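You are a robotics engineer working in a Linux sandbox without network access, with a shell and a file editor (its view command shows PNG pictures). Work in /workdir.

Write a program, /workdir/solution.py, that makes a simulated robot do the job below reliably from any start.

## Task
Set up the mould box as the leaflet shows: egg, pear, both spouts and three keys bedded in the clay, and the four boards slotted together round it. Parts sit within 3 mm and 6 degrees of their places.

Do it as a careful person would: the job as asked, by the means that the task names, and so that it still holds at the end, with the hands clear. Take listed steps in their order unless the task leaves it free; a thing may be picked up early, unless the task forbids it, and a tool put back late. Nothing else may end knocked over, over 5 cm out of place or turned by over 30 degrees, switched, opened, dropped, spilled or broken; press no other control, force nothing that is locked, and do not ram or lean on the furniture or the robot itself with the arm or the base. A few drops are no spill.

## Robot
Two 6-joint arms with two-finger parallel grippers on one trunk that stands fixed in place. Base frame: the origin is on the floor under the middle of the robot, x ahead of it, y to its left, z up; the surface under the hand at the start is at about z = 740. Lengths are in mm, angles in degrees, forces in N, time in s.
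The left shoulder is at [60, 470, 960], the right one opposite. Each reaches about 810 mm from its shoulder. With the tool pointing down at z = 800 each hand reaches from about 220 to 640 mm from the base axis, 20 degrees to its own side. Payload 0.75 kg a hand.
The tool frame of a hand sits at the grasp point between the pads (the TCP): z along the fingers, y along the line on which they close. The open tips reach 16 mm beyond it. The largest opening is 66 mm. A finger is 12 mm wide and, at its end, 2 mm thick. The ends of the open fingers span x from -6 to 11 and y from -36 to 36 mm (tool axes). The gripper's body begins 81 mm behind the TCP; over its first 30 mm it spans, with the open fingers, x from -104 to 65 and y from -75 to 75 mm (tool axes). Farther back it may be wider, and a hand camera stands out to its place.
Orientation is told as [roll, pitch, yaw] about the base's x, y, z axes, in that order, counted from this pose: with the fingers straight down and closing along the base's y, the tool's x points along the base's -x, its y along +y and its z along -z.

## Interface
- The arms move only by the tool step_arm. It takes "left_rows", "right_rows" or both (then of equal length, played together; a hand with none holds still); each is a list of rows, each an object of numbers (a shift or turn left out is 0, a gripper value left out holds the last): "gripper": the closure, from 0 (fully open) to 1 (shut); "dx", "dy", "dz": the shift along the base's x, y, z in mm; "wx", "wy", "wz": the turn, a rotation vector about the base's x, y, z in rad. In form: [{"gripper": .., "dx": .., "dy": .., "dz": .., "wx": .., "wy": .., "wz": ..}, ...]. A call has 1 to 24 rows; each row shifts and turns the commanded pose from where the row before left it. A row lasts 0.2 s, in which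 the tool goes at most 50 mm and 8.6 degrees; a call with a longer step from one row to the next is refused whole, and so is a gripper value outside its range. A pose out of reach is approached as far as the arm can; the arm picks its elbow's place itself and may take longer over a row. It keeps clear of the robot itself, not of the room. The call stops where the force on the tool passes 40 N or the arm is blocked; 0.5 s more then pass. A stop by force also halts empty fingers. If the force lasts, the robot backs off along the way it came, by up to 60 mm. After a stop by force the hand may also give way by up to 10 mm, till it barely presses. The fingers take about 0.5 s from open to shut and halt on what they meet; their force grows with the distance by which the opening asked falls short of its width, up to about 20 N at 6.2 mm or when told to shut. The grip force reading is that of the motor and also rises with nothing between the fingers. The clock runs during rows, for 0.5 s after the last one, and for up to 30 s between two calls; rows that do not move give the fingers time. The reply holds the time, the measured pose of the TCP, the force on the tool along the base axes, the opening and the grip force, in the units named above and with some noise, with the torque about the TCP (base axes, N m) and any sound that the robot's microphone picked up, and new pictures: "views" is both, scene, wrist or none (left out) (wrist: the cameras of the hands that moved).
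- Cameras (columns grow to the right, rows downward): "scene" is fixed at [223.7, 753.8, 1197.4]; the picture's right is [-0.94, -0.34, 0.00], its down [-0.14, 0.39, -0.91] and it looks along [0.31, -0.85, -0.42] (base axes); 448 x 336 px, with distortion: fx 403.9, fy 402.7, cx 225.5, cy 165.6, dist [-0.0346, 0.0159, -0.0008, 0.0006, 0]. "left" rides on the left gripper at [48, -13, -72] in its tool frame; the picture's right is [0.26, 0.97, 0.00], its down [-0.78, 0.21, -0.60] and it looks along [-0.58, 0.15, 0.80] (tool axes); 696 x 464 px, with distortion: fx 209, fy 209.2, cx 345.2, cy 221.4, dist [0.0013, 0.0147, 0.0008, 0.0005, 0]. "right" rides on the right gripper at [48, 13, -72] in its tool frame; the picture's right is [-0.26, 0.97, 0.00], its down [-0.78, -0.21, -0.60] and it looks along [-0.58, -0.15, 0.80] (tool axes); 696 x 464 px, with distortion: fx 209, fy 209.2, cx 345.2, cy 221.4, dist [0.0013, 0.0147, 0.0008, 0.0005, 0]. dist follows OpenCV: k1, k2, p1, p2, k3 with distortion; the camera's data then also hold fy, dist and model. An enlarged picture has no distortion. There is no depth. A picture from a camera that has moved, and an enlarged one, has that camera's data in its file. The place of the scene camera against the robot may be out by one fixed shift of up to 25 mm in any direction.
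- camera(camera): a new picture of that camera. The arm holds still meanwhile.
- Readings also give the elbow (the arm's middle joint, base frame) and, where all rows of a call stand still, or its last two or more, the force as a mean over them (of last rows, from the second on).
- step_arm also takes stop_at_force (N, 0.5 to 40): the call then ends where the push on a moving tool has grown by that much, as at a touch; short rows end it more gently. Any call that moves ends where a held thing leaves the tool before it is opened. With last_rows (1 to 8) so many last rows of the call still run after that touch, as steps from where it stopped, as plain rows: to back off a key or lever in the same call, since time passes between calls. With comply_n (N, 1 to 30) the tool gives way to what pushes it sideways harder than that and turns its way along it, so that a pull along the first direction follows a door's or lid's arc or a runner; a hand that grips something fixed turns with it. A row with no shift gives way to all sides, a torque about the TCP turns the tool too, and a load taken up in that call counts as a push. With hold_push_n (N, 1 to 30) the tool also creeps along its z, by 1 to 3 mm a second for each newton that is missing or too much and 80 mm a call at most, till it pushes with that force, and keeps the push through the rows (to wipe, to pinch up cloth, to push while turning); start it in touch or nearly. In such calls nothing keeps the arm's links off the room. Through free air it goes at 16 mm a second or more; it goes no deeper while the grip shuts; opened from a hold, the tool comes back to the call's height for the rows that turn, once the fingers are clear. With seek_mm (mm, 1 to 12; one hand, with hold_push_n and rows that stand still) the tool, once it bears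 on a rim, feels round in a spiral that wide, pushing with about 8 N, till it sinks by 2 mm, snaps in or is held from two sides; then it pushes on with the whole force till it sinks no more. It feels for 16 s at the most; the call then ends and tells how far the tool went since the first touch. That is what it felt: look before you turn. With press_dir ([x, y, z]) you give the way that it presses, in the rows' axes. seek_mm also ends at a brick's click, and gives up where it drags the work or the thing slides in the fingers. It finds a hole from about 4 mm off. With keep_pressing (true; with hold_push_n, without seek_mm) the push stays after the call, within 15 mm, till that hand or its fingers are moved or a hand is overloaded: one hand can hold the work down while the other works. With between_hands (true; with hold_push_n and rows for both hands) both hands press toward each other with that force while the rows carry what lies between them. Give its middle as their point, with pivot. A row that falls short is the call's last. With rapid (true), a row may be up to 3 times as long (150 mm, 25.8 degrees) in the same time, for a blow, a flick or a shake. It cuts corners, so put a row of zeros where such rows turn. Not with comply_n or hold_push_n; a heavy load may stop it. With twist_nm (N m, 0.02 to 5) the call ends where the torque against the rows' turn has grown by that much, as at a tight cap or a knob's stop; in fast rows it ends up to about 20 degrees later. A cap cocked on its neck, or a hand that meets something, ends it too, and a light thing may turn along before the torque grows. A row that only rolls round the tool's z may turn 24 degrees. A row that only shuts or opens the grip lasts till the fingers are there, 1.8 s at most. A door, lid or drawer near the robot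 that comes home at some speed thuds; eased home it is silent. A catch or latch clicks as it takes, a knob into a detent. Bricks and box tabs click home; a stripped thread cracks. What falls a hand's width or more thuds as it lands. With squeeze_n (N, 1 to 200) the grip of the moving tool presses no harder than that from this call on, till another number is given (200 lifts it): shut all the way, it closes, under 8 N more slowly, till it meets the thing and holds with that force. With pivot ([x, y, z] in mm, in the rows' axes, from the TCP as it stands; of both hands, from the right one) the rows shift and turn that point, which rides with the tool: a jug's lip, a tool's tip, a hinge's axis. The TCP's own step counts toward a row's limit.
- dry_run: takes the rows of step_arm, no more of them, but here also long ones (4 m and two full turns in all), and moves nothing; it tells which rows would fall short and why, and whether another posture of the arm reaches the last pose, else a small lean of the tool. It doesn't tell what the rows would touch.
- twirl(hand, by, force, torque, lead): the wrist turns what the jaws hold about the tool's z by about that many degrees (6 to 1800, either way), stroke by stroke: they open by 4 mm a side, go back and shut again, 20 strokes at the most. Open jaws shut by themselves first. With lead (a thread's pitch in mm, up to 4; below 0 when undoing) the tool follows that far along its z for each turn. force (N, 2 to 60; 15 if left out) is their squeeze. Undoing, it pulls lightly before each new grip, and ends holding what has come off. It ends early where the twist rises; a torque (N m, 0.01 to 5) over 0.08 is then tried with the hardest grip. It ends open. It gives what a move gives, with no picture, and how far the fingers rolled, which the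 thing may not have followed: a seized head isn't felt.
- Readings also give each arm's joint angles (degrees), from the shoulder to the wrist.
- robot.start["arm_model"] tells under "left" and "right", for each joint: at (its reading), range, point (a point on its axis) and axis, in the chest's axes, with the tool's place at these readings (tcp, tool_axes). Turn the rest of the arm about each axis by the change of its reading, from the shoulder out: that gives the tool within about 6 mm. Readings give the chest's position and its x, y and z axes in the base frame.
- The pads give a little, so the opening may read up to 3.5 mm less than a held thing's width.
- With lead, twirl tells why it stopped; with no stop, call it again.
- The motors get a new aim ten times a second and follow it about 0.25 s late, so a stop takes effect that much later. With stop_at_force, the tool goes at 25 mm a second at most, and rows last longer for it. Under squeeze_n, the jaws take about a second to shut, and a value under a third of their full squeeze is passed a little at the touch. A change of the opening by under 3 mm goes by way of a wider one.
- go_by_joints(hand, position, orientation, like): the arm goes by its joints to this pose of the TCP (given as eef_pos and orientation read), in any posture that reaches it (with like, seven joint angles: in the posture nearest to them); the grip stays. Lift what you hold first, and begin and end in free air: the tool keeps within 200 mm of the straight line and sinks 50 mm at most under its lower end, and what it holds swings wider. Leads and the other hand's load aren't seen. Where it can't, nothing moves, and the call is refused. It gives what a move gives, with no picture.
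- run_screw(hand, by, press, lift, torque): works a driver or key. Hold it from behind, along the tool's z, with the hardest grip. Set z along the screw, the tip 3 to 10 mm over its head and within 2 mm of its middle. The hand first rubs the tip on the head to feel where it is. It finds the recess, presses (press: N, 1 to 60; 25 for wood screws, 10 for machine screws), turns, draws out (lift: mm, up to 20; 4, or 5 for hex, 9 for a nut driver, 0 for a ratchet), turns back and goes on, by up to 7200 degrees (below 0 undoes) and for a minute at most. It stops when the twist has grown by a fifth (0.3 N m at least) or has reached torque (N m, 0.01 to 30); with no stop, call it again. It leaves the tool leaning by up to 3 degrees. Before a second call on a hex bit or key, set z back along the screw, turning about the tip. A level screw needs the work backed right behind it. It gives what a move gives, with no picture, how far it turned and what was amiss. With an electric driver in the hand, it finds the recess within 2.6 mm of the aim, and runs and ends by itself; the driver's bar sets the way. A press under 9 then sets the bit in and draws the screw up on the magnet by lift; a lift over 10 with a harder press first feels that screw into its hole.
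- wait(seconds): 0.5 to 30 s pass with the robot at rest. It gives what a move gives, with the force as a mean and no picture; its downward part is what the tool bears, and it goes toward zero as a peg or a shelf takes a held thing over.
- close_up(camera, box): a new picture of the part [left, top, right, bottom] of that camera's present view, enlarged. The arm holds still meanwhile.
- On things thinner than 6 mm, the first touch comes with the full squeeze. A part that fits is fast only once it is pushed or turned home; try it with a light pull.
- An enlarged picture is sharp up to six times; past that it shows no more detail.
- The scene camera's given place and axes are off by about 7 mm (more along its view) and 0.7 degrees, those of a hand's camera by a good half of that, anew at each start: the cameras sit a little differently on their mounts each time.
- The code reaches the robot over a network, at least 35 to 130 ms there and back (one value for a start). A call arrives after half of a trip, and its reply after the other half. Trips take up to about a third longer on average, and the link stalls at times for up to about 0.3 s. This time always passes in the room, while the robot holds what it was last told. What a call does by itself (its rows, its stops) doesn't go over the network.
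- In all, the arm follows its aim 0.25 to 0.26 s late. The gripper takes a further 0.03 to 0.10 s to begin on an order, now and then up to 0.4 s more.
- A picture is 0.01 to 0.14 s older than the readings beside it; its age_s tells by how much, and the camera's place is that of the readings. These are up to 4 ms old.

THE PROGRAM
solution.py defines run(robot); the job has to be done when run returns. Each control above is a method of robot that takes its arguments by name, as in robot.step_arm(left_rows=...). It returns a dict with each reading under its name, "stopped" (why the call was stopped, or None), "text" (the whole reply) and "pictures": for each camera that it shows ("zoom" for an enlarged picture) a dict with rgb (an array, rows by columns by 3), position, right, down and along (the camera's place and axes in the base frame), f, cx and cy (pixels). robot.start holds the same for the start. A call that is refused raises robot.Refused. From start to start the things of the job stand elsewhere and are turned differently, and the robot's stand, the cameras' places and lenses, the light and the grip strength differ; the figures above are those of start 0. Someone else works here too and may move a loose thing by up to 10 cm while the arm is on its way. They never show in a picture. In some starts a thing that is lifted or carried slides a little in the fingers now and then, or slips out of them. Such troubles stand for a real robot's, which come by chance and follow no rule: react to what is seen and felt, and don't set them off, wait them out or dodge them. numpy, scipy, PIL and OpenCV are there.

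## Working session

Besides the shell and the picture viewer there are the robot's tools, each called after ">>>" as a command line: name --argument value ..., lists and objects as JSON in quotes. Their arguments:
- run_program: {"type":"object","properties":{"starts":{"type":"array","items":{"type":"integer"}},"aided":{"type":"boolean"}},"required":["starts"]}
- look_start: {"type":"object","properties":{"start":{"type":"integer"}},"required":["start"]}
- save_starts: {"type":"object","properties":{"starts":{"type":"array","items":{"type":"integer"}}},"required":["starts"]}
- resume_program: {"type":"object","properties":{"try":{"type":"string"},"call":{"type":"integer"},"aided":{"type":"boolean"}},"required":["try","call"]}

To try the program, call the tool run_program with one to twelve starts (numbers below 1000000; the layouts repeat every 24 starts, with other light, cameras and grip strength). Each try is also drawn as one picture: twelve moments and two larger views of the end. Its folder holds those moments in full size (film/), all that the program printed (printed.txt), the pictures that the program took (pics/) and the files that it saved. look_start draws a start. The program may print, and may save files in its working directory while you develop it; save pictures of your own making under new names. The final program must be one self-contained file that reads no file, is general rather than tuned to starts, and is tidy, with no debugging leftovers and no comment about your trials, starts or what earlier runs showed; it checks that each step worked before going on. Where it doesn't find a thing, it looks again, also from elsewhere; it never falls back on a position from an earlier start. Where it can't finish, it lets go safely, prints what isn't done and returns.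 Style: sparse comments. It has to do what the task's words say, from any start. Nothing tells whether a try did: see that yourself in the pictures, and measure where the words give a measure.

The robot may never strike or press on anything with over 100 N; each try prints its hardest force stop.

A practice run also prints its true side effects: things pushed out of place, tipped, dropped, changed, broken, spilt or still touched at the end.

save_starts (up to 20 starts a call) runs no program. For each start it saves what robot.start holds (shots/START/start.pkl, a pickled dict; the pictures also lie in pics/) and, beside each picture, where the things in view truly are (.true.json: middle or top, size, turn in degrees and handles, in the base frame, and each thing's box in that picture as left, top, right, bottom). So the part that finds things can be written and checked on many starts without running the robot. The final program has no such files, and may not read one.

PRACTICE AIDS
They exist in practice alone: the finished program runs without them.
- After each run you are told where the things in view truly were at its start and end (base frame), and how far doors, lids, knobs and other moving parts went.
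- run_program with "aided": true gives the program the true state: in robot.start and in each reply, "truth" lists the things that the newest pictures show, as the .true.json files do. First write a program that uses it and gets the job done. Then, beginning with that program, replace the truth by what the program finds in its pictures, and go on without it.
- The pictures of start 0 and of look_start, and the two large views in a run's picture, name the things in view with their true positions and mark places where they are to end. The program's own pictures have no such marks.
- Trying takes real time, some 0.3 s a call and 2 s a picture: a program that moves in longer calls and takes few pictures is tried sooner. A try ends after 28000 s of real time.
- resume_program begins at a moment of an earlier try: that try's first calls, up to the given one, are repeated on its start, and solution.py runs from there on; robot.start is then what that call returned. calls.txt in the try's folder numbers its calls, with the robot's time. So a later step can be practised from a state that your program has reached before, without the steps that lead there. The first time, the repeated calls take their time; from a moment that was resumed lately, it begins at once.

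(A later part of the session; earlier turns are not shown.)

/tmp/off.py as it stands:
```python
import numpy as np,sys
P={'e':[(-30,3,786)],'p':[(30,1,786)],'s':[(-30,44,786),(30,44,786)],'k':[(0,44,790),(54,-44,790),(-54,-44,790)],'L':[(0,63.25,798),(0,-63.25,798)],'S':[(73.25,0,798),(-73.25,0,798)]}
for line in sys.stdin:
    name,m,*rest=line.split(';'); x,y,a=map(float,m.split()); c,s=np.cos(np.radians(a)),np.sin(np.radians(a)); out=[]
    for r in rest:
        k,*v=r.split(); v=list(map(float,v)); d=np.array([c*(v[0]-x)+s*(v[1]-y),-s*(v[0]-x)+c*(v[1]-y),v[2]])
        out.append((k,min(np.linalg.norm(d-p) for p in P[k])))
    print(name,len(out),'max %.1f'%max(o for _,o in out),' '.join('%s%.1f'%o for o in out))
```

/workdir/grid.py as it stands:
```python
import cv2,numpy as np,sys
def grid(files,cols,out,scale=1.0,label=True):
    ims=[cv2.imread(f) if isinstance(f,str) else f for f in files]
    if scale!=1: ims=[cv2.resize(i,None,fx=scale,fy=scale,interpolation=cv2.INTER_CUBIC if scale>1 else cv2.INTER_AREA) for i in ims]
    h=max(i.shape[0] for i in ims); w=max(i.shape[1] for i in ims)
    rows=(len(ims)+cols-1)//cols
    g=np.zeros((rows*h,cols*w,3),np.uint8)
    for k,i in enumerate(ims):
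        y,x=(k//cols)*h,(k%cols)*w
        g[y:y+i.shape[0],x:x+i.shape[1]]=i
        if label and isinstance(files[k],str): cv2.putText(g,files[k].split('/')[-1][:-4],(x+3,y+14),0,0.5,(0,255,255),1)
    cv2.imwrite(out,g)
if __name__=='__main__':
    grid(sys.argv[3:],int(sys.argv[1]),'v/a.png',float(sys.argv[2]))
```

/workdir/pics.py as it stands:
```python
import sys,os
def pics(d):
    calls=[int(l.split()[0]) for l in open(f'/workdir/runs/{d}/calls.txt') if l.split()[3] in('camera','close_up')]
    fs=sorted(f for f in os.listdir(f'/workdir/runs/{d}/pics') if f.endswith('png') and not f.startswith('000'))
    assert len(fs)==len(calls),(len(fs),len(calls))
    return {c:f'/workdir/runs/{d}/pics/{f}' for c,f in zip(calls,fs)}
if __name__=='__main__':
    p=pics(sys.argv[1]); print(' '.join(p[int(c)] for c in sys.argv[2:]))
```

View /workdir/v/a.png

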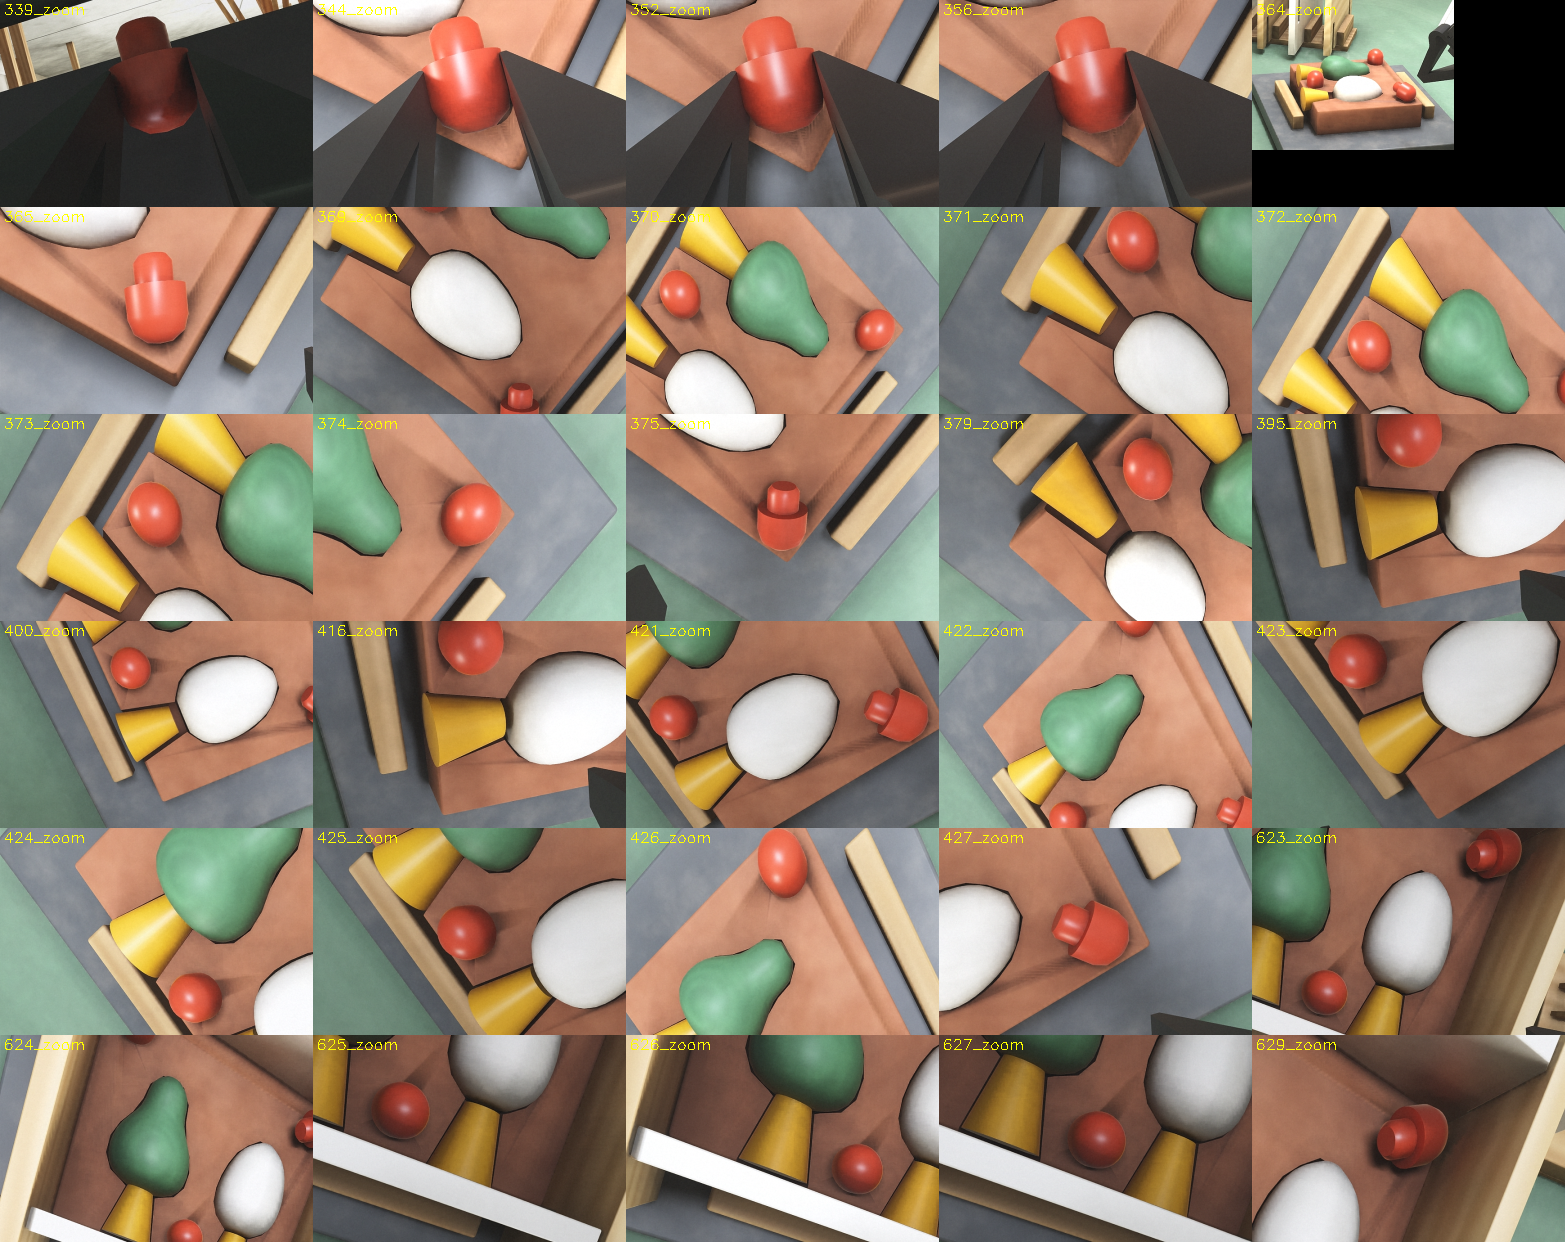

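```bash
cd /workdir; P=runs/045_start196/pics; python3 grid.py 4 0.55 $P/264_zoom.png $P/271_zoom.png $P/276_zoom.png $P/295_zoom.png $P/329_zoom.png $P/332_zoom.png $P/339_zoom.png $P/343_right.png $P/345_zoom.png $P/353_zoom.png $P/357_zoom.png $P/364_zoom.png; cat dev/p3_fit.py; cat dev/p7_find.py; cat off.py dev/off.py
```

```text
# ---------------------------------------------------------- picture fitting

class Picture:
    """An undistorted picture, with its camera's frame in the room."""

    def __init__(self, data, pose, cast):
        rgb = np.ascontiguousarray(data["rgb"], np.uint8)
        self.focal = np.array([data["f"], data.get("fy", data["f"])], float)
        self.centre = np.array([data["cx"], data["cy"]], float)
        if data.get("dist") is not None:
            K = np.array([[self.focal[0], 0, self.centre[0]], [0, self.focal[1], self.centre[1]], [0, 0, 1]])
            maps = cv2.initUndistortRectifyMap(K, np.array(data["dist"], float), None, K, rgb.shape[1::-1], cv2.CV_32FC1)
            rgb = cv2.remap(rgb, *maps, cv2.INTER_CUBIC, borderMode=cv2.BORDER_REPLICATE)
        self.rgb, self.pose, self.size = rgb, pose, np.array(rgb.shape[1::-1])
        self.cast, self.blockers = cast, []

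    @property
    def eye(self):
        return self.pose[:3, 3]

    def project(self, points):
        p = apply(inv(self.pose), points)
        return p[..., :2] / np.maximum(p[..., 2:], 1e-3) * self.focal + self.centre

    def rays(self, pixels):
        xy = (np.asarray(pixels, float) - self.centre) / self.focal
        return unit(np.concatenate([xy, np.ones_like(xy[..., :1])], -1)) @ self.pose[:3, :3].T

    def on_level(self, pixels, z):
        rays = self.rays(pixels)
        return self.eye + rays * ((z - self.eye[2]) / np.minimum(rays[..., 2], -1e-3))[..., None]

    def inside(self, pixels, margin=2):
        return ((pixels >= margin) & (pixels < self.size - margin)).all(-1)

    @functools.lru_cache(maxsize=8)
    def blurred(self, blur):
        return cv2.GaussianBlur(np.float32(self.rgb), (0, 0), blur)

    def colours(self, pixels, blur=0.7):
        blur = round(blur * 2) / 2 if blur > 1 else 0.7
        pixels = np.clip(pixels, -1e4, 1e4).astype(np.float32)
        grid = pixels if pixels.ndim == 3 else pixels[:, None]
        found = cv2.remap(self.blurred(blur), grid, None, cv2.INTER_LINEAR, borderMode=cv2.BORDER_REPLICATE)
        return found.reshape(pixels.shape[:-1] + (3,))

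    def likeness(self, pixels, material):
        return likeness(tones(self.colours(pixels)) - self.cast, material)

    @property
    @functools.lru_cache(maxsize=3)
    def tones(self):
        return tones(self.blurred(1.0)) - np.float32(self.cast)


def hidden(eye, points, bodies, grow=0.0):
    """Which points lie behind one of these (shape, pose) bodies."""
    covered = np.zeros(len(points), bool)
    for shape, pose in bodies:
        back = inv(pose)
        start, rays = apply(back, eye), (points - eye) @ back[:3, :3].T
        for planes in shape.pieces:
            gap = -(planes[:, :3] @ start + planes[:, 3] - grow)
            rate = rays @ planes[:, :3].T
            t = gap / np.where(abs(rate) < 1e-9, 1e-9, rate)
            enter, leave = np.where(rate < 0, t, 0).max(1), np.where(rate >= 0, t, 1).min(1)
            covered |= enter < leave
    return covered


class Edges:
    """A body's visible outline points, each with the picture's best edges across it."""

    SPAN, KEEP = 16, 4

    def __init__(self, picture, shape, pose, reach, blockers):
        points, normals, material, kind, length = shape.outline(apply(inv(pose), picture.eye))
        points, normals = apply(pose, points), normals @ pose[:3, :3].T
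        pixels = picture.project(points)
        keep = picture.inside(pixels, 4) & (apply(inv(picture.pose), points)[:, 2] > 15)
        keep &= ~hidden(picture.eye, points, [(shape, pose)], -0.35)
        keep &= ~hidden(picture.eye, points - 1.2 * unit(points - picture.eye), [*blockers, *picture.blockers], 0.4)
        self.points, self.normals, self.length = points[keep], normals[keep], length[keep]
        self.material, self.kind, self.count = material[keep], kind[keep], int(keep.sum())
        if self.count >= 6:
            self.search(picture, reach)

    def search(self, picture, reach):
        self.pixel = 0.5 / norm(picture.project(self.points + 0.5 * self.normals) - picture.project(self.points))
        self.step = np.maximum(self.pixel * 0.8, reach / (self.SPAN - 4))
        offsets = np.arange(-self.SPAN, self.SPAN + 1) * self.step[:, None]
        line = self.points[:, None] + offsets[..., None] * self.normals[:, None]
        side = np.cross(self.normals, unit(self.points - picture.eye))[:, None] * self.step[:, None, None]
        blur = 0.45 * float(np.median(self.step / self.pixel))
        colours = sum(picture.colours(picture.project(line + k * side), blur) for k in (-1, 0, 1)) / 3
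        match, found = np.zeros(colours.shape[:2]), tones(colours) - picture.cast
        level = colours[:, 1:-1].mean(-1)
        rise = np.hypot(norm(colours[:, 2:] - colours[:, :-2]) / (level + 50),
                        0.6 * norm(found[:, 2:, :2] - found[:, :-2, :2]) * level / (level + 20))
        for index in np.unique(self.material):
            match[self.material == index] = likeness(found[self.material == index], MATERIALS[index])
        before, here, after = rise[:, 1:-3], rise[:, 2:-2], rise[:, 3:-1]
        burnt = np.median(colours, -1) > 248
        pale = np.maximum(match, 0.3 * burnt * (self.material == MATERIALS.index("wood"))[:, None])
        inner, outer = pale[:, :-6], match[:, 6:]
        darker = colours[:, :-6].sum(-1) < colours[:, 6:].sum(-1)
        kind = self.kind[:, None]
        self.length[(self.kind == CREASE) & burnt[:, self.SPAN]] *= 0.1
        border = inner / (inner + 0.1) * (1 - 0.85 * outer / np.maximum(inner, outer))
        fitting = np.where(kind == BORDER, border,
                           np.where(kind == CREASE, 0.6 * np.sqrt(inner * pale[:, 6:]), outer * np.where(darker, 1, 0.3)))
        score = here**2 / (here**2 + 0.06**2) * fitting * ((here > before) & (here >= after))
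        score *= picture.inside(picture.project(line[:, 3:-3]))
        where = offsets[:, 3:-3] + self.step[:, None] * np.clip(
            0.5 * (before - after) / np.minimum(before - 2 * here + after, -1e-6), -0.5, 0.5)
        best = np.argsort(-score, 1)[:, :self.KEEP]
        self.score, self.offset = np.take_along_axis(score, best, 1), np.take_along_axis(where, best, 1)


class Fit:
    """A body's pose fitted to the edges in pictures.

    The guess is taken as right within sigma (three shifts, three turns) in the frame `about`."""

    def __init__(self, pictures, shape, guess, sigma, reach, blockers=(), about=None):
        about = guess if about is None else about
        sigma = np.array(sigma, float)
        self.pose, self.support, self.seen, self.shift = guess, 0.0, 0.0, np.zeros(6)
        self.covariance, self.stress = np.diag(sigma**2), guess[:3, :3] @ shape.stress
        first = True
        for reach in [reach * 0.4**k for k in range(5) if reach * 0.4**k > 2] + [1.5]:
            found = [e for e in (Edges(p, shape, self.pose, reach, blockers) for p in pictures) if e.count >= 6]
            if not found:
                self.support = self.seen = 0.0
                return
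            self.solve(found, about @ nudge(self.shift), sigma, reach, first)
            self.pose, first = about @ nudge(self.shift) @ inv(about) @ guess, False

    def solve(self, found, about, sigma, reach, first):
        points, normals, length, pixel, score, offset = (np.concatenate([getattr(e, name) for e in found])
                                                         for name in ("points", "normals", "length", "pixel", "score", "offset"))
        normals = normals @ about[:3, :3]
        J = np.c_[normals, np.cross(apply(inv(about), points), normals)]
        floor = np.hypot(0.7 * pixel, 0.2)
        weight = np.minimum(length / np.maximum(6 * pixel, 3), 1)
        steps = np.zeros((1, 6))
        if first and reach > 4:
            steps = np.r_[steps, np.random.default_rng(0).normal(size=(23, 6)) * sigma]
            steps /= np.maximum(1, abs(steps @ J.T).mean(1) / (0.4 * reach))[:, None]
        for width in np.r_[np.geomspace(0.35, 0.07, 8), 0.07, 0.07] * reach:
            width = np.maximum(width, floor)
            miss = offset - (steps @ J.T)[..., None]
            near = score * np.exp(-0.5 * (miss / width[:, None])**2)
            total = near.sum(-1)
            trust = weight / width**2 / (total + 0.05)
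            H = np.einsum("sn,ni,nj->sij", trust * total, J, J, optimize=True) + np.diag(sigma**-2)
            pull = (trust * (near * miss).sum(-1)) @ J - (steps + self.shift) / sigma**2
            steps = steps + np.linalg.solve(H, pull[..., None])[..., 0]
        merit = np.log(total + 0.1) @ weight - 0.5 * (((steps + self.shift) / sigma)**2).sum(1)
        best = merit.argmax()
        self.shift, self.covariance = self.shift + steps[best], np.linalg.inv(H[best])
        good = ((abs(miss[best]) < 2 * floor[:, None]) * score).max(1)
        self.seen = length.sum()
        self.support = np.average(np.minimum(good / 0.3, 1), weights=length * (1 + (normals @ (self.stress @ about[:3, :3]))**2))
        self.detail = (points, good, np.take_along_axis(miss[best], near[best].argmax(1)[:, None], 1)[:, 0], found)


# -------------------------------------------------------------- finding things

CELL = 4.0
GRID = np.stack(np.meshgrid(np.arange(170, 830, CELL), np.arange(-640, 640, CELL), indexing="ij"), -1)
# Seen from above: material, level, and patches (x from, to, y from, to, weight).
MOULD_PATTERN = [("clay", CLAY_TOP, [(-CLAY_X, CLAY_X, -CLAY_Y, CLAY_Y, 2.0), (-100, 100, -90, 90, -1.6)]),
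                 ("slate", SLATE_TOP, [(-110, 110, -100, 100, 0.8), (-75, 75, -70, 70, -0.4)])]
BLOCK_PATTERN = [("wood", 16, [(-75, 75, -20, 20, 2.2), (-90, 90, -35, 35, -2.0)])]


def rack_pattern(slots):
    boards = [(material, 80, [(-80, 80, pose[1, 3] - 9, pose[1, 3] + 9, 2 / (len(slots) + 1) * (1 if kind == own else -0.8))
                              for kind, pose in (RACKED[slot] for slot in slots)])
              for material, own in (("white", "long"), ("wood", "short")) if slots]
    return boards + [("wood", 20, [(-40, 40, -88, 88, 0.7), (-60, 60, -115, 115, -0.6)])]


def from_above(view, material, height):
    """How much each cell at this height looks like the material, and whether the view shows it."""
    points = np.dstack([GRID, np.full(GRID.shape[:2], TABLE + height)])
    pixels = view.project(points)
    shown = view.inside(pixels) & (norm(points - view.eye) < 2.6 * (view.eye[2] - TABLE))
    shown[shown] = ~hidden(view.eye, points[shown], view.blockers, 1.5)
    return view.likeness(pixels, material) * shown, shown


def covered(bodies, margin):
    """The cells under or beside these bodies."""
    points = np.dstack([GRID, np.full(GRID.shape[:2], TABLE + 10)])
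    return np.any([shape.distance(apply(inv(pose), points)) < margin for shape, pose in bodies], 0)


def match_pattern(views, pattern, count):
    """The flat poses at which the pattern matches best."""
    maps = []
    for material, height, _ in pattern:
        found, shown = np.sum([from_above(view, material, height) for view in views], 0)
        maps.append(np.float32(found / (shown + 0.2)))
    around = np.stack(np.meshgrid(*[np.arange(-38, 39) * CELL] * 2, indexing="ij"), -1)
    matches = []
    for yaw in np.arange(0, 360, 6) * DEG:
        x, y = np.moveaxis(around @ rot(Z * yaw)[:2, :2], -1, 0)
        score = 0
        for found, (_, _, patches) in zip(maps, pattern):
            masks = [((x > a) & (x < b) & (y > c) & (y < d), weight) for a, b, c, d, weight in patches]
            score += cv2.filter2D(found, -1, np.float32(sum(mask * weight / mask.sum() for mask, weight in masks)),
                                  borderType=cv2.BORDER_CONSTANT)
        matches.append((score.max(), yaw, GRID[np.unravel_index(score.argmax(), score.shape)]))
    chosen = []
    for score, yaw, at in sorted(matches, key=lambda match: -match[0]):
        if score > 0.15 and all(abs(wrap(yaw - other)) > 20 * DEG or norm(at - place) > 40 for other, place in chosen):
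            chosen.append((yaw, at))
    return [flat(*at, yaw) for yaw, at in chosen[:count]]


def best_fit(views, shape, guesses, sigma, reach, blockers=(), lift=0.0, enough=2.0):
    best = None
    for guess in guesses:
        fit = Fit(views, shape, guess, sigma, reach, blockers, guess @ frame(lift * Z))
        if best is None or fit.support > best.support:
            best = fit
        if best.support > enough:
            break
    return best


def around(pose, distance):
    return [pose @ frame(distance * step) for step in (0 * X, Y, -Y, X, -X)]


def bumps(view, mask, radius):
    """The mask with its large patches, such as the leaflet, cut down to what juts out over the table."""
    _, labels, stats, _ = cv2.connectedComponentsWithStats(mask)
    core = cv2.distanceTransform(np.uint8(likeness(view.tones, "table") < 0.5), cv2.DIST_L2, 5) > 1.6 * radius
    bulk = cv2.distanceTransform(np.uint8(~core), cv2.DIST_L2, 5) < 1.7 * radius
    return mask * ~(bulk & (stats[labels, cv2.CC_STAT_AREA] > 6 * radius**2))


def blobs(view, kind):
    """Patches that have a small part's colour and could have its size, each with how likely it is one."""
    shape = PARTS[kind]
    mask = np.uint8(likeness(view.tones, MATERIALS[shape.material]) > 0.45)
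    girth = shape.profile[:, 1].max()
    radius = view.focal[0] * girth / (view.eye[2] - TABLE)
    if radius > 20:
        mask = cv2.morphologyEx(cv2.morphologyEx(mask, cv2.MORPH_CLOSE, np.ones((3, 3))), cv2.MORPH_OPEN, np.ones((5, 5)))
    if kind == "egg":
        mask = bumps(view, mask, radius)
    _, _, stats, middles = cv2.connectedComponentsWithStats(mask)
    ring = np.array([rot(Z * a)[0] for a in np.arange(16) * np.pi / 8]) * (shape.size + 16)
    found = []
    for (*_, width, height, area), middle in zip(stats[1:], middles[1:]):
        point = view.on_level(middle, TABLE + 20)
        p = apply(inv(view.pose), point)
        share = area / (np.pi * (view.focal[0] * girth / p[2])**2 * norm(p) / p[2])
        if (0.2 < share < 2.6 and area > max(12, 0.35 * width * height) and (abs(point[:2] - [465, 0]) < [285, 600]).all()
                and norm(p) < 2.4 * (view.eye[2] - TABLE)):
            outside = view.project(point + ring)
            ground = np.maximum(view.likeness(outside, "table"), view.likeness(outside, "wood")).mean()
            found.append(((0.1 + ground) * np.exp(-np.log(share)**2 / 2), middle))
    return sorted(found, key=lambda blob: -blob[0])


def fit_resting(view, kind, pixel, level, blockers):
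    """A small part's pose from where its middle shows, if it rests on this level or, for a spout, on its stand."""
    fits = []
    for height, rise in RESTS[kind] + [(SPOUT_HIGH, 0)] * (kind == "spout" and level == TABLE):
        point, upright = view.on_level(pixel, level + height), abs(rise) > 1
        sigma = [7, 7, 1, 0.01, 0.01, 1e-3] if upright else [7, 7, 1, 1e-3, 0.03, 0.25]
        for toward in [0] if upright else np.arange(10) * np.pi / 5:
            fit = Fit([view], PARTS[kind], resting(point, toward, rise), sigma, 8, blockers, frame(point, rot(Z * toward)))
            fits.append((fit.support * min(fit.seen / (3 * PARTS[kind].size), 1) - 0.05 * (rise < 0), fit))
    return max(fits, key=lambda option: option[0])[1]


def evidence(view, shape, bodies, bare):
    """How much each third pixel speaks for a thing of this shape's colour that wasn't there before."""
    material = MATERIALS[shape.material]
    like = likeness(view.tones[::3, ::3], material)
    pixels = np.stack(np.meshgrid(*[np.arange(0, size, 3) for size in view.size]), -1)

    def behind(bodies, grow):
        return hidden(view.eye, view.on_level(pixels, TABLE).reshape(-1, 3), bodies, grow).reshape(like.shape)

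    def over(cells, height):
        at = (view.on_level(pixels, TABLE + height)[..., :2] - GRID[0, 0]).clip(-1e4, 1e4) / CELL
        return cv2.remap(cells, np.float32(at[..., ::-1]), None, cv2.INTER_NEAREST) > 0

    known, brightness = behind(bodies, 2), view.tones[::3, ::3, 2]
    mould = [body for body in bodies if body[0] is MOULD]
    alike = [body for body in bodies if body[0].material == shape.material or body[0] is PLATFORM[0]]
    slate = behind(mould, 5) & (like > 0.5)
    if material == "white" and slate.any():
        like[slate] *= np.clip((brightness[slate] / np.percentile(brightness[slate], 45) - 1.12) / 0.2, 0, 1)
    if material == "wood":
        alike += [(solid(*BATTENS), pose) for _, pose in mould]
    cells = cv2.morphologyEx(np.uint8(bare), cv2.MORPH_CLOSE, np.ones((5, 5) if material == "wood" else (35, 35)), borderValue=0)
    cells = cv2.erode(cells & (bare | (GRID[..., 0] < 680)), np.ones((5, 5)))
    found = np.where(known, np.clip(2 * like - 1, -0.3, 0.6 if material == "wood" else 1), 2 * like - 1)
    found = np.where(over(cells, 0) & over(cells, 16) & over(cells, 32), found, np.minimum(found, 0))
    found[behind(view.blockers, 2) | behind(alike, 4)] = 0
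    return np.float32(found), pixels


def swarm(views, kind, bodies, bare, count, last=None):
    """Likely poses of a thing that lies anyhow: guesses are shaken till they cover its colour in all views."""
    shape, rng = SHAPES[kind], np.random.default_rng(len(views))
    tips = np.array(shape.tips)
    inner = rng.uniform(tips.min(0), tips.max(0), (400, 3))
    inner, maps = inner[shape.distance(inner) < 0][:70], [evidence(view, shape, bodies, bare) for view in views]

    def merit(R, p):
        total = 0
        for view, (found, _) in zip(views, maps):
            pixels = np.float32(view.project(inner @ R.transpose(0, 2, 1) + p[:, None]).clip(-99, 9999) / 3)
            area = abs((unit(p - view.eye) * R[:, :, 1]).sum(1)) + 0.15 if kind in BOARDS else 1
            mean = cv2.remap(found, pixels, None, cv2.INTER_LINEAR, borderValue=-0.1).mean(1)
            total = total + area * np.maximum(mean, 0.25 * mean)
        return total if last is None else total / (1 + (norm(p[:, :2] - last[:2, 3]) / 300)**2 * (total > 0))

    def settled(R, p):
        low = -(R[:, 2] @ tips.T).min(1)
        return R, np.c_[p[:, :2], np.clip(p[:, 2], TABLE + low, TABLE + low + 100)]

    seeds = np.concatenate([view.on_level(pixels[found > 0.3], TABLE + 110 * rng.random((found > 0.3).sum())**2)
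                            for view, (found, pixels) in zip(views, maps)])
    if not len(seeds):
        return []
    R = Rotation.random(6000, random_state=rng).as_matrix()
    R, p = settled(R, rng.choice(seeds, len(R)) - np.einsum("nij,nj->ni", R, rng.choice(inner, len(R))) * 0.7)
    keep = np.argsort(-merit(R, p))[:120]
    for shake in np.geomspace(0.4, 0.02, 28):
        noise = shake * rng.normal(size=(2, len(keep), 9, 3)) * (np.arange(9) > 0)[:, None]
        R, p = settled(Rotation.from_rotvec(noise[0].reshape(-1, 3)).as_matrix() @ np.repeat(R[keep], 9, 0),
                       np.repeat(p[keep], 9, 0) + 0.5 * shape.size * noise[1].reshape(-1, 3))
        scores = merit(R, p)
        keep = scores.reshape(-1, 9).argmax(1) + 9 * np.arange(len(keep))
    poses = []
    for i in sorted(keep[scores[keep] > 0.08 * len(views)], key=lambda i: -scores[i]):
        pose = frame(p[i], R[i])
        if len(poses) < count and all(stride(nearest_turn(kind, pose, other), other, 0.3 * shape.size, 25 * DEG) > 1 for other in poses):
            poses.append(pose)
    return poses


def fit_fallen(views, kind, bodies, bare, last):
    """The best fit of a thing that lies anyhow. The views don't quite agree, so each is asked for its support alone."""
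    shape, blockers = SHAPES[kind], [(body, lifted(pose, -1.5)) for body, pose in bodies]
    guesses = [last] + [pose @ frame(R=rot(X * turn)) for pose in swarm(views, kind, bodies, bare, 6) for turn in (0, np.pi)]
    sigma = [8, 8, 8, 0.12, 0.08, 0.08] if kind in BOARDS else [4, 4, 4, 0.35, 0.35, 1e-3]
    fits = [Fit(views, shape, guess, sigma, 16 if kind in BOARDS else 8, blockers) for guess in guesses]
    fits = [fit for fit in fits if fit.seen > 2.5 * len(views) * shape.size and apply(fit.pose, shape.tips)[:, 2].min() > TABLE - 9
            and all(norm(fit.pose[:3, 3] - pose[:3, 3]) > 12 for body, pose in bodies if body is shape)]
    for fit in fits:
        alone = [Fit([view], shape, fit.pose, [2, 2, 2, 0.01, 0.01, 0.01], 5, blockers) for view in views]
        fit.support = np.average([each.support for each in alone], weights=[each.seen + 1 for each in alone])
    return max(fits, key=lambda fit: fit.support, default=None)


@functools.cache
def attitudes():
    return np.array([hand_axes(yaw * DEG, lean * DEG, toward * DEG) for yaw in range(-180, 180, 15)
                     for lean in (0, 15, 28, 40) for toward in (range(-90, 91, 30) if lean else [0])])


def viewpoints(arm, point, distance, bodies, slant=0.15):
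    """Tool frames from which the hand's camera has the point in clear view, with their costs."""
    sight = unit([-slant, -np.sign(arm.mount[1, 3]) * 0.12 * np.hypot(slant, 1), 1])
    frames = np.tile(np.eye(4), (len(attitudes()), 1, 1))
    frames[:, :3, :3], frames[:, :3, 3] = attitudes(), point - attitudes() @ (arm.mount[:3, 3] + distance * sight)
    cost = strain(arm.hand, frames) + beyond(np.arccos(-attitudes()[:, 2] @ sight), slant - 0.15, 35 * DEG)
    live = np.isfinite(cost) & (frames[:, 0, 3] < 690)
    frames, cost = frames[live], cost[live]
    clear = clearance(frames, np.r_[HOUSING_POINTS, finger_points(OPEN)], bodies) > 30
    return frames[clear], cost[clear]
from lib import *
import io,types
def hunted(*a): pass
for _p in ('p8_world','p9_job'):
    exec(compile(open(f'/workdir/dev/{_p}.py').read(),_p,'exec'))
def log(*a): print(*a)
def overlay(*a): pass
class Upk(pickle.Unpickler):
    def persistent_load(s, k):
        return None if k == "ROBOT" else globals()[k[6:]] if k[:5] == "class" else {**SHAPES, "rest": MODEL_REST, "block": KEY_BLOCK, "stand": solid(((0,1),(0,1),(0,1))), "platform": PLATFORM[0]}[k[6:]]
    def find_class(s,m,n):
        return globals()[n] if m in ('<run_path>','__main__') else super().find_class(m,n)
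def state(d,k):
    j=Upk(open(f'/workdir/runs/{d}/state_{k}.pkl','rb')).load()[0]
    j.arms[0].other,j.arms[1].other=j.arms[::-1]; j.eyes=getattr(j,'eyes',[]); return j
def tool(T): return "at %s lean %.0f to %.0f camx %.0f" % (T[:3, 3], np.arccos(-T[2, 2]) / DEG, heading(T[:3, 2]) / DEG, heading(T[:3, 0]) / DEG)
def six(T): return as_six(T) / [1, 1, 1, DEG, DEG, DEG]
def world(mould,things):
    w=Job.__new__(Job); w.mould=Thing('mould',mould); w.rack=None; w.arms=[]; w.fixtures=[PLATFORM]; w.things=[]
    for k,p,pl in things:
        t=Thing(k,p); t.place=pl; t.seated=pl is not None; w.things.append(t)
    return w
RUNS=['025_start%d'%s for s in (25,26,30,37,41,42,46,47)]cat: off.py: No such file or directory
```

View /workdir/v/a.png

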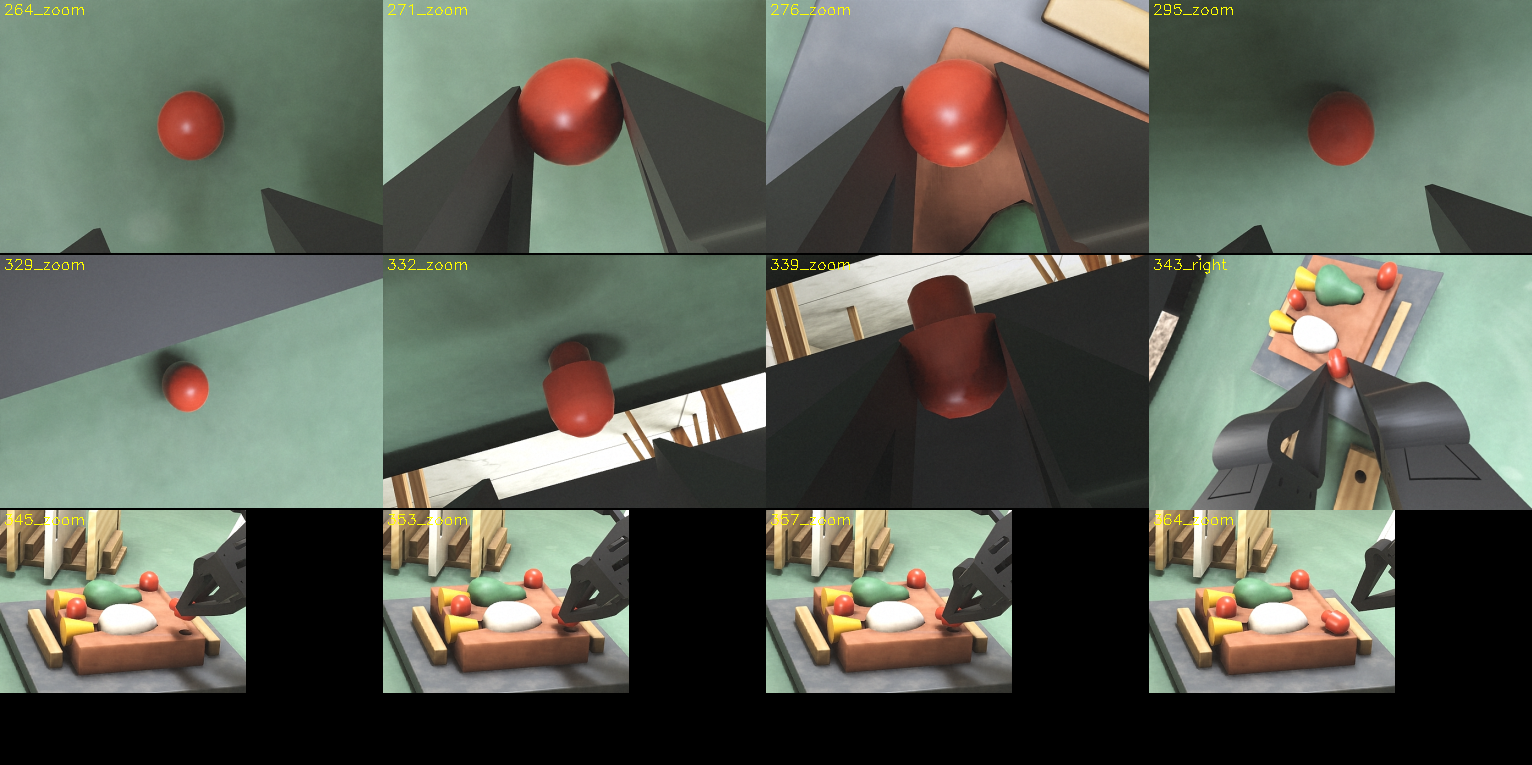

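```bash
cd /workdir; cat dev/lib.py; cat runs/045_start196/pics/363_right.json; cat runs/045_start196/pics/365_zoom.json; grep -n "RESTS\b" dev/p4_things.py dev/p2_shapes.py | head; grep -n -A6 "^RESTS" dev/p4_things.py; grep -n -A12 "^def offset\|^def nearest_turn\|^def resting\|^def turns" dev/p*.py; grep -n -A14 "def look\b\|def look(\|def look_at\|def picture" dev/p6_arm.py; cat /tmp/last.py
```

```text
import sys,pickle,os,time; sys.path+=['/workdir','/workdir/dev']
for _p in ('p1_math','p2a_colour','p2_shapes','p3_fit','p4_things','p5_plan','p6_arm','p7_find'):
    exec(compile(open(f'/workdir/dev/{_p}.py').read(),_p,'exec'))
from grid import grid
from cal import *
np.set_printoptions(precision=2,suppress=True,linewidth=170)
def camT(p): return frame(p['position'],np.c_[p['right'],p['down'],p['along']])
def pic(p,cast=None):
    T=camT(p); u,_,v=np.linalg.svd(T[:3,:3]); T[:3,:3]=u@v
    return Picture(p,T,colour_cast(p['rgb']) if cast is None else cast)
def draw(P,fits,im=None,s=1):
    im=P.rgb[...,::-1].clip(0,255).astype('u1').copy() if im is None else im
    if s!=1: im=cv2.resize(im,None,fx=s,fy=s,interpolation=cv2.INTER_CUBIC)
    for f in fits:
        if not hasattr(f,'detail'): continue
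        pts,good=f.detail[:2]
        for uv,g in zip(P.project(pts),good):
            cv2.circle(im,(int(((uv[0]+.5)*s-.5)*4),int(((uv[1]+.5)*s-.5)*4)),5,(255,60,0) if g>.2 else (0,0,255),-1,cv2.LINE_AA,2)
    return im
def rectify(P,T,z,ext,s):
    a,b=np.meshgrid(np.arange(ext[0],ext[1],1/s),np.arange(ext[3],ext[2],-1/s))
    uv=P.project(apply(T,np.stack([a,b,0*a+z],-1))).astype('f4')
    return cv2.remap(P.rgb,uv,None,cv2.INTER_CUBIC),P.inside(uv)
import glob
def survey():
    out=[]
    for d in sorted(glob.glob('/workdir/runs/014_start*')):
        s=int(d.split('start')[1]); L=pickle.load(open(d+'/log.pkl','rb')); out+=[(s,)+e for e in L[1:]]
    return out
def kept(*dirs):
    for d in dirs:
        for what,kind,n,vs,pose,mould,things in pickle.load(open(f'/workdir/runs/{d}/kept.pkl','rb')):
            views=[]
            for png,focal,centre,P,cast,gap,tool,arms in vs:
                v=Picture(dict(rgb=cv2.imdecode(png,1),f=focal[0],fy=focal[1],cx=centre[0],cy=centre[1]),P,cast)
                v.tool=tool; v.gap=gap
                v.blockers=[(fingers(gap),tool)] if gap is not None else [(s,T) for T,g in arms for s in (fingers(g),HOUSING_SHAPE)]
                views.append(v)
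            yield d,what,kind,n,views,pose,mould,things
{"position": [526.2, -167.0, 929.9], "right": [0.9333, 0.3592, -0.0083], "down": [0.3592, -0.9332, -0.0038], "along": [-0.0091, 0.0005, -0.9999], "f": 209.0, "cx": 345.2, "cy": 221.4, "fy": 209.2, "dist": [0.0013, 0.0147, 0.0008, 0.0005, 0], "model": "radial", "age_s": 0.078}{"position": [526.3, -167.0, 930.1], "right": [0.9333, 0.3592, -0.0078], "down": [0.3591, -0.9332, -0.0038], "along": [-0.0086, 0.0007, -1.0], "f": 1034.9, "cx": 349.0, "cy": 545.8, "age_s": 0.079}dev/p4_things.py:108:RESTS = {"egg": [(19, 17 * DEG), (26, -90 * DEG)], "pear": [(17, 20 * DEG), (28, -90 * DEG)], "key": [(13, 90 * DEG), (9.5, 0)],
108:RESTS = {"egg": [(19, 17 * DEG), (26, -90 * DEG)], "pear": [(17, 20 * DEG), (28, -90 * DEG)], "key": [(13, 90 * DEG), (9.5, 0)],
109-         "spout": [(9.8, 12 * DEG), (13.6, 90 * DEG), (13.6, -90 * DEG)]}
110-SPOUT_HIGH = SPOUT_STANDS[0][2]
111-
112-
113-def resting(point, toward, rise):
114-    return frame(point, rot(Z * toward) @ rot(Y * (np.pi / 2 - rise)))
dev/p4_things.py:113:def resting(point, toward, rise):
dev/p4_things.py-114-    return frame(point, rot(Z * toward) @ rot(Y * (np.pi / 2 - rise)))
dev/p4_things.py-115-
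dev/p4_things.py-116-
dev/p4_things.py-117-class Thing:
dev/p4_things.py-118-    def __init__(self, kind, pose, slot=None):
dev/p4_things.py-119-        self.kind, self.pose, self.slot = kind, pose, slot
dev/p4_things.py-120-        self.place, self.seated, self.proven, self.doubted, self.pressed = None, None, False, False, False
dev/p4_things.py-121-
dev/p4_things.py-122-    @property
dev/p4_things.py-123-    def shape(self):
dev/p4_things.py-124-        return SHAPES[self.kind]
dev/p4_things.py-125-
--
dev/p5_plan.py:100:def turns(kind, step=8):
dev/p5_plan.py-101-    """The turns that leave a thing as it was."""
dev/p5_plan.py-102-    return np.array([frame(R=rot(Z * a * DEG)) for a in range(0, 360, 180 if kind in BOARDS else step)])
dev/p5_plan.py-103-
dev/p5_plan.py-104-
dev/p5_plan.py:105:def nearest_turn(kind, pose, like):
dev/p5_plan.py-106-    options = pose @ turns(kind, 1)
dev/p5_plan.py-107-    return options[(options[:, :3, :3] * like[:3, :3]).sum((1, 2)).argmax()]
dev/p5_plan.py-108-
dev/p5_plan.py-109-
dev/p5_plan.py:110:def offset(thing, place):
dev/p5_plan.py-111-    """A thing's shift from its place, and its turn."""
dev/p5_plan.py-112-    pose = nearest_turn(thing.kind, thing.pose, place)
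dev/p5_plan.py-113-    return pose[:3, 3] - place[:3, 3], norm(rotvec(pose[:3, :3] @ place[:3, :3].T))
dev/p5_plan.py-114-
dev/p5_plan.py-115-
dev/p5_plan.py-116-def backed(T, distance):
dev/p5_plan.py-117-    return T @ frame(-distance * Z)
dev/p5_plan.py-118-
dev/p5_plan.py-119-
dev/p5_plan.py-120-def rate(hand, kind, frames, bodies, placing):
dev/p5_plan.py-121-    """The cost of taking or leaving a thing with the tool at these frames, and how much higher the fingers must stay."""
dev/p5_plan.py-122-    shape, frames = frames.shape[:-2], frames.reshape(-1, 4, 4)
227:    def look(self):
228-        return View(self, self.robot.camera(camera=self.hand)["pictures"][self.hand])
229-
230:    def look_at(self, point, radius):
231-        return View(self, enlarge(self.robot, self.hand, self.pose @ self.mount, point, radius))
import sys,json,glob,cv2,numpy as np,os
sys.path.insert(0,'/workdir')
run=sys.argv[1]; ends=json.loads(sys.argv[2]); tiles=[]
for s,(x,y) in ends.items():
    d=f'/workdir/runs/{run}_start{s}/pics'
    best=None
    for f in sorted(glob.glob(d+'/*_left.png')+glob.glob(d+'/*_right.png'),key=lambda f:int(os.path.basename(f).split('_')[0]))[::-1][:6]:
        J=json.load(open(f[:-3]+'json')); p=np.array([x,y,790.])-J['position']
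        c=np.array([p@J['right'],p@J['down'],p@J['along']])
        if c[2]>0 and -p[2]/np.linalg.norm(p)>0.85 and np.linalg.norm(p)<360:
            best=f,J,c; break
    f,J,c=best; im=cv2.imread(f); u,v=c[:2]/c[2]*J['f']+[J['cx'],J['cy']]; r=int(125*J['f']/c[2])
    t=cv2.resize(cv2.getRectSubPix(im,(2*r,2*r),(u,v)),(380,380),interpolation=cv2.INTER_CUBIC)
    cv2.putText(t,s+' '+os.path.basename(f),(4,18),0,.55,(0,255,255),2); tiles.append(t)
while len(tiles)%4: tiles.append(0*tiles[0])
cv2.imwrite('/workdir/v/a.png',np.vstack([np.hstack(tiles[i:i+4]) for i in range(0,len(tiles),4)]))
```

```bash
cd /workdir; python3 - <<'E'
from pics import pics
p=pics('045_start198')
t={int(l.split()[0]):l.split()[1] for l in open('runs/045_start198/calls.txt')}
print(' '.join(f"{t[c]}:{f.split('/')[-1][:-4]}" for c,f in p.items() if 560<float(t[c])<1300))
E
```

```text
578.2:1338_zoom 578.4:1340_left 585.6:1341_zoom 585.8:1343_left 603.1:1350_left 603.4:1354_left 609.0:1355_zoom 625.6:1362_left 633.8:1363_zoom 634.0:136_zoom 643.0:1371_left 643.2:1372_zoom 660.5:1375_left 660.8:1376_zoom 665.5:1384_left 675.2:1385_zoom 690.2:1387_left 690.5:1388_zoom 699.5:1399_left 699.8:140_right 724.8:1410_right 725.0:1411_zoom 740.9:1412_zoom 752.3:1414_right 762.8:1415_zoom 763.6:1416_zoom 779.4:141_zoom 780.0:1420_left 794.0:1421_zoom 794.7:1423_left 807.2:1424_zoom 820.5:1427_right 835.8:1428_zoom 846.2:142_zoom 847.1:1431_left 849.9:1437_left 850.8:1440_left 853.9:1441_zoom 854.5:1448_left 870.2:1449_zoom 870.9:1457_left 884.6:1462_left 885.5:1474_left 898.8:1477_left 899.5:1478_zoom 913.2:1480_left 914.1:1481_zoom 919.0:1483_left 919.9:1484_zoom 933.2:1487_left 933.9:1493_left 947.4:1498_left 948.2:1499_zoom 962.0:1504_left 962.6:1505_zoom 976.0:1517_left 976.7:1518_zoom 990.6:1523_left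 991.2:1527_left 1015.5:1534_left 1029.5:1537_left 1029.7:1542_left 1029.9:154_right 1033.3:1553_left 1034.0:1559_left 1034.2:155_zoom 1045.2:1563_left 1045.5:156_zoom 1045.7:1571_left 1055.5:1577_left 1055.7:1581_left 1059.0:1585_left 1059.3:158_zoom 1062.0:1593_left 1062.2:1600_left 1066.0:1604_left 1076.4:1608_left 1085.9:1617_left 1086.8:1623_left 1100.0:1629_left 1101.0:1630_zoom 1109.9:1635_left 1110.6:1636_zoom 1115.9:1641_left 1116.8:1645_left 1119.8:1653_left 1120.6:1660_left 1136.6:1664_left 1137.4:1668_left 1144.5:166_zoom 1145.2:1676_left 1152.0:1682_left 1152.7:1687_left 1178.8:1691_left 1186.3:169_right 1208.0:1700_left 1208.2:1706_left 1208.3:1709_left 1211.1:170_zoom 1211.3:1713_left 1211.5:1717_left 1214.3:171_zoom 1214.5:1721_left 1217.2:1726_left 1217.3:184_right 1229.6:185_zoom 1244.5:186_zoom 1254.7:188_right 1255.3:189_zoom 1269.0:190_zoom 1269.6:193_zoom 1276.7:199_zoom 1277.6:202_right 1291.7:203_zoom 1292.3:204_zoom
```

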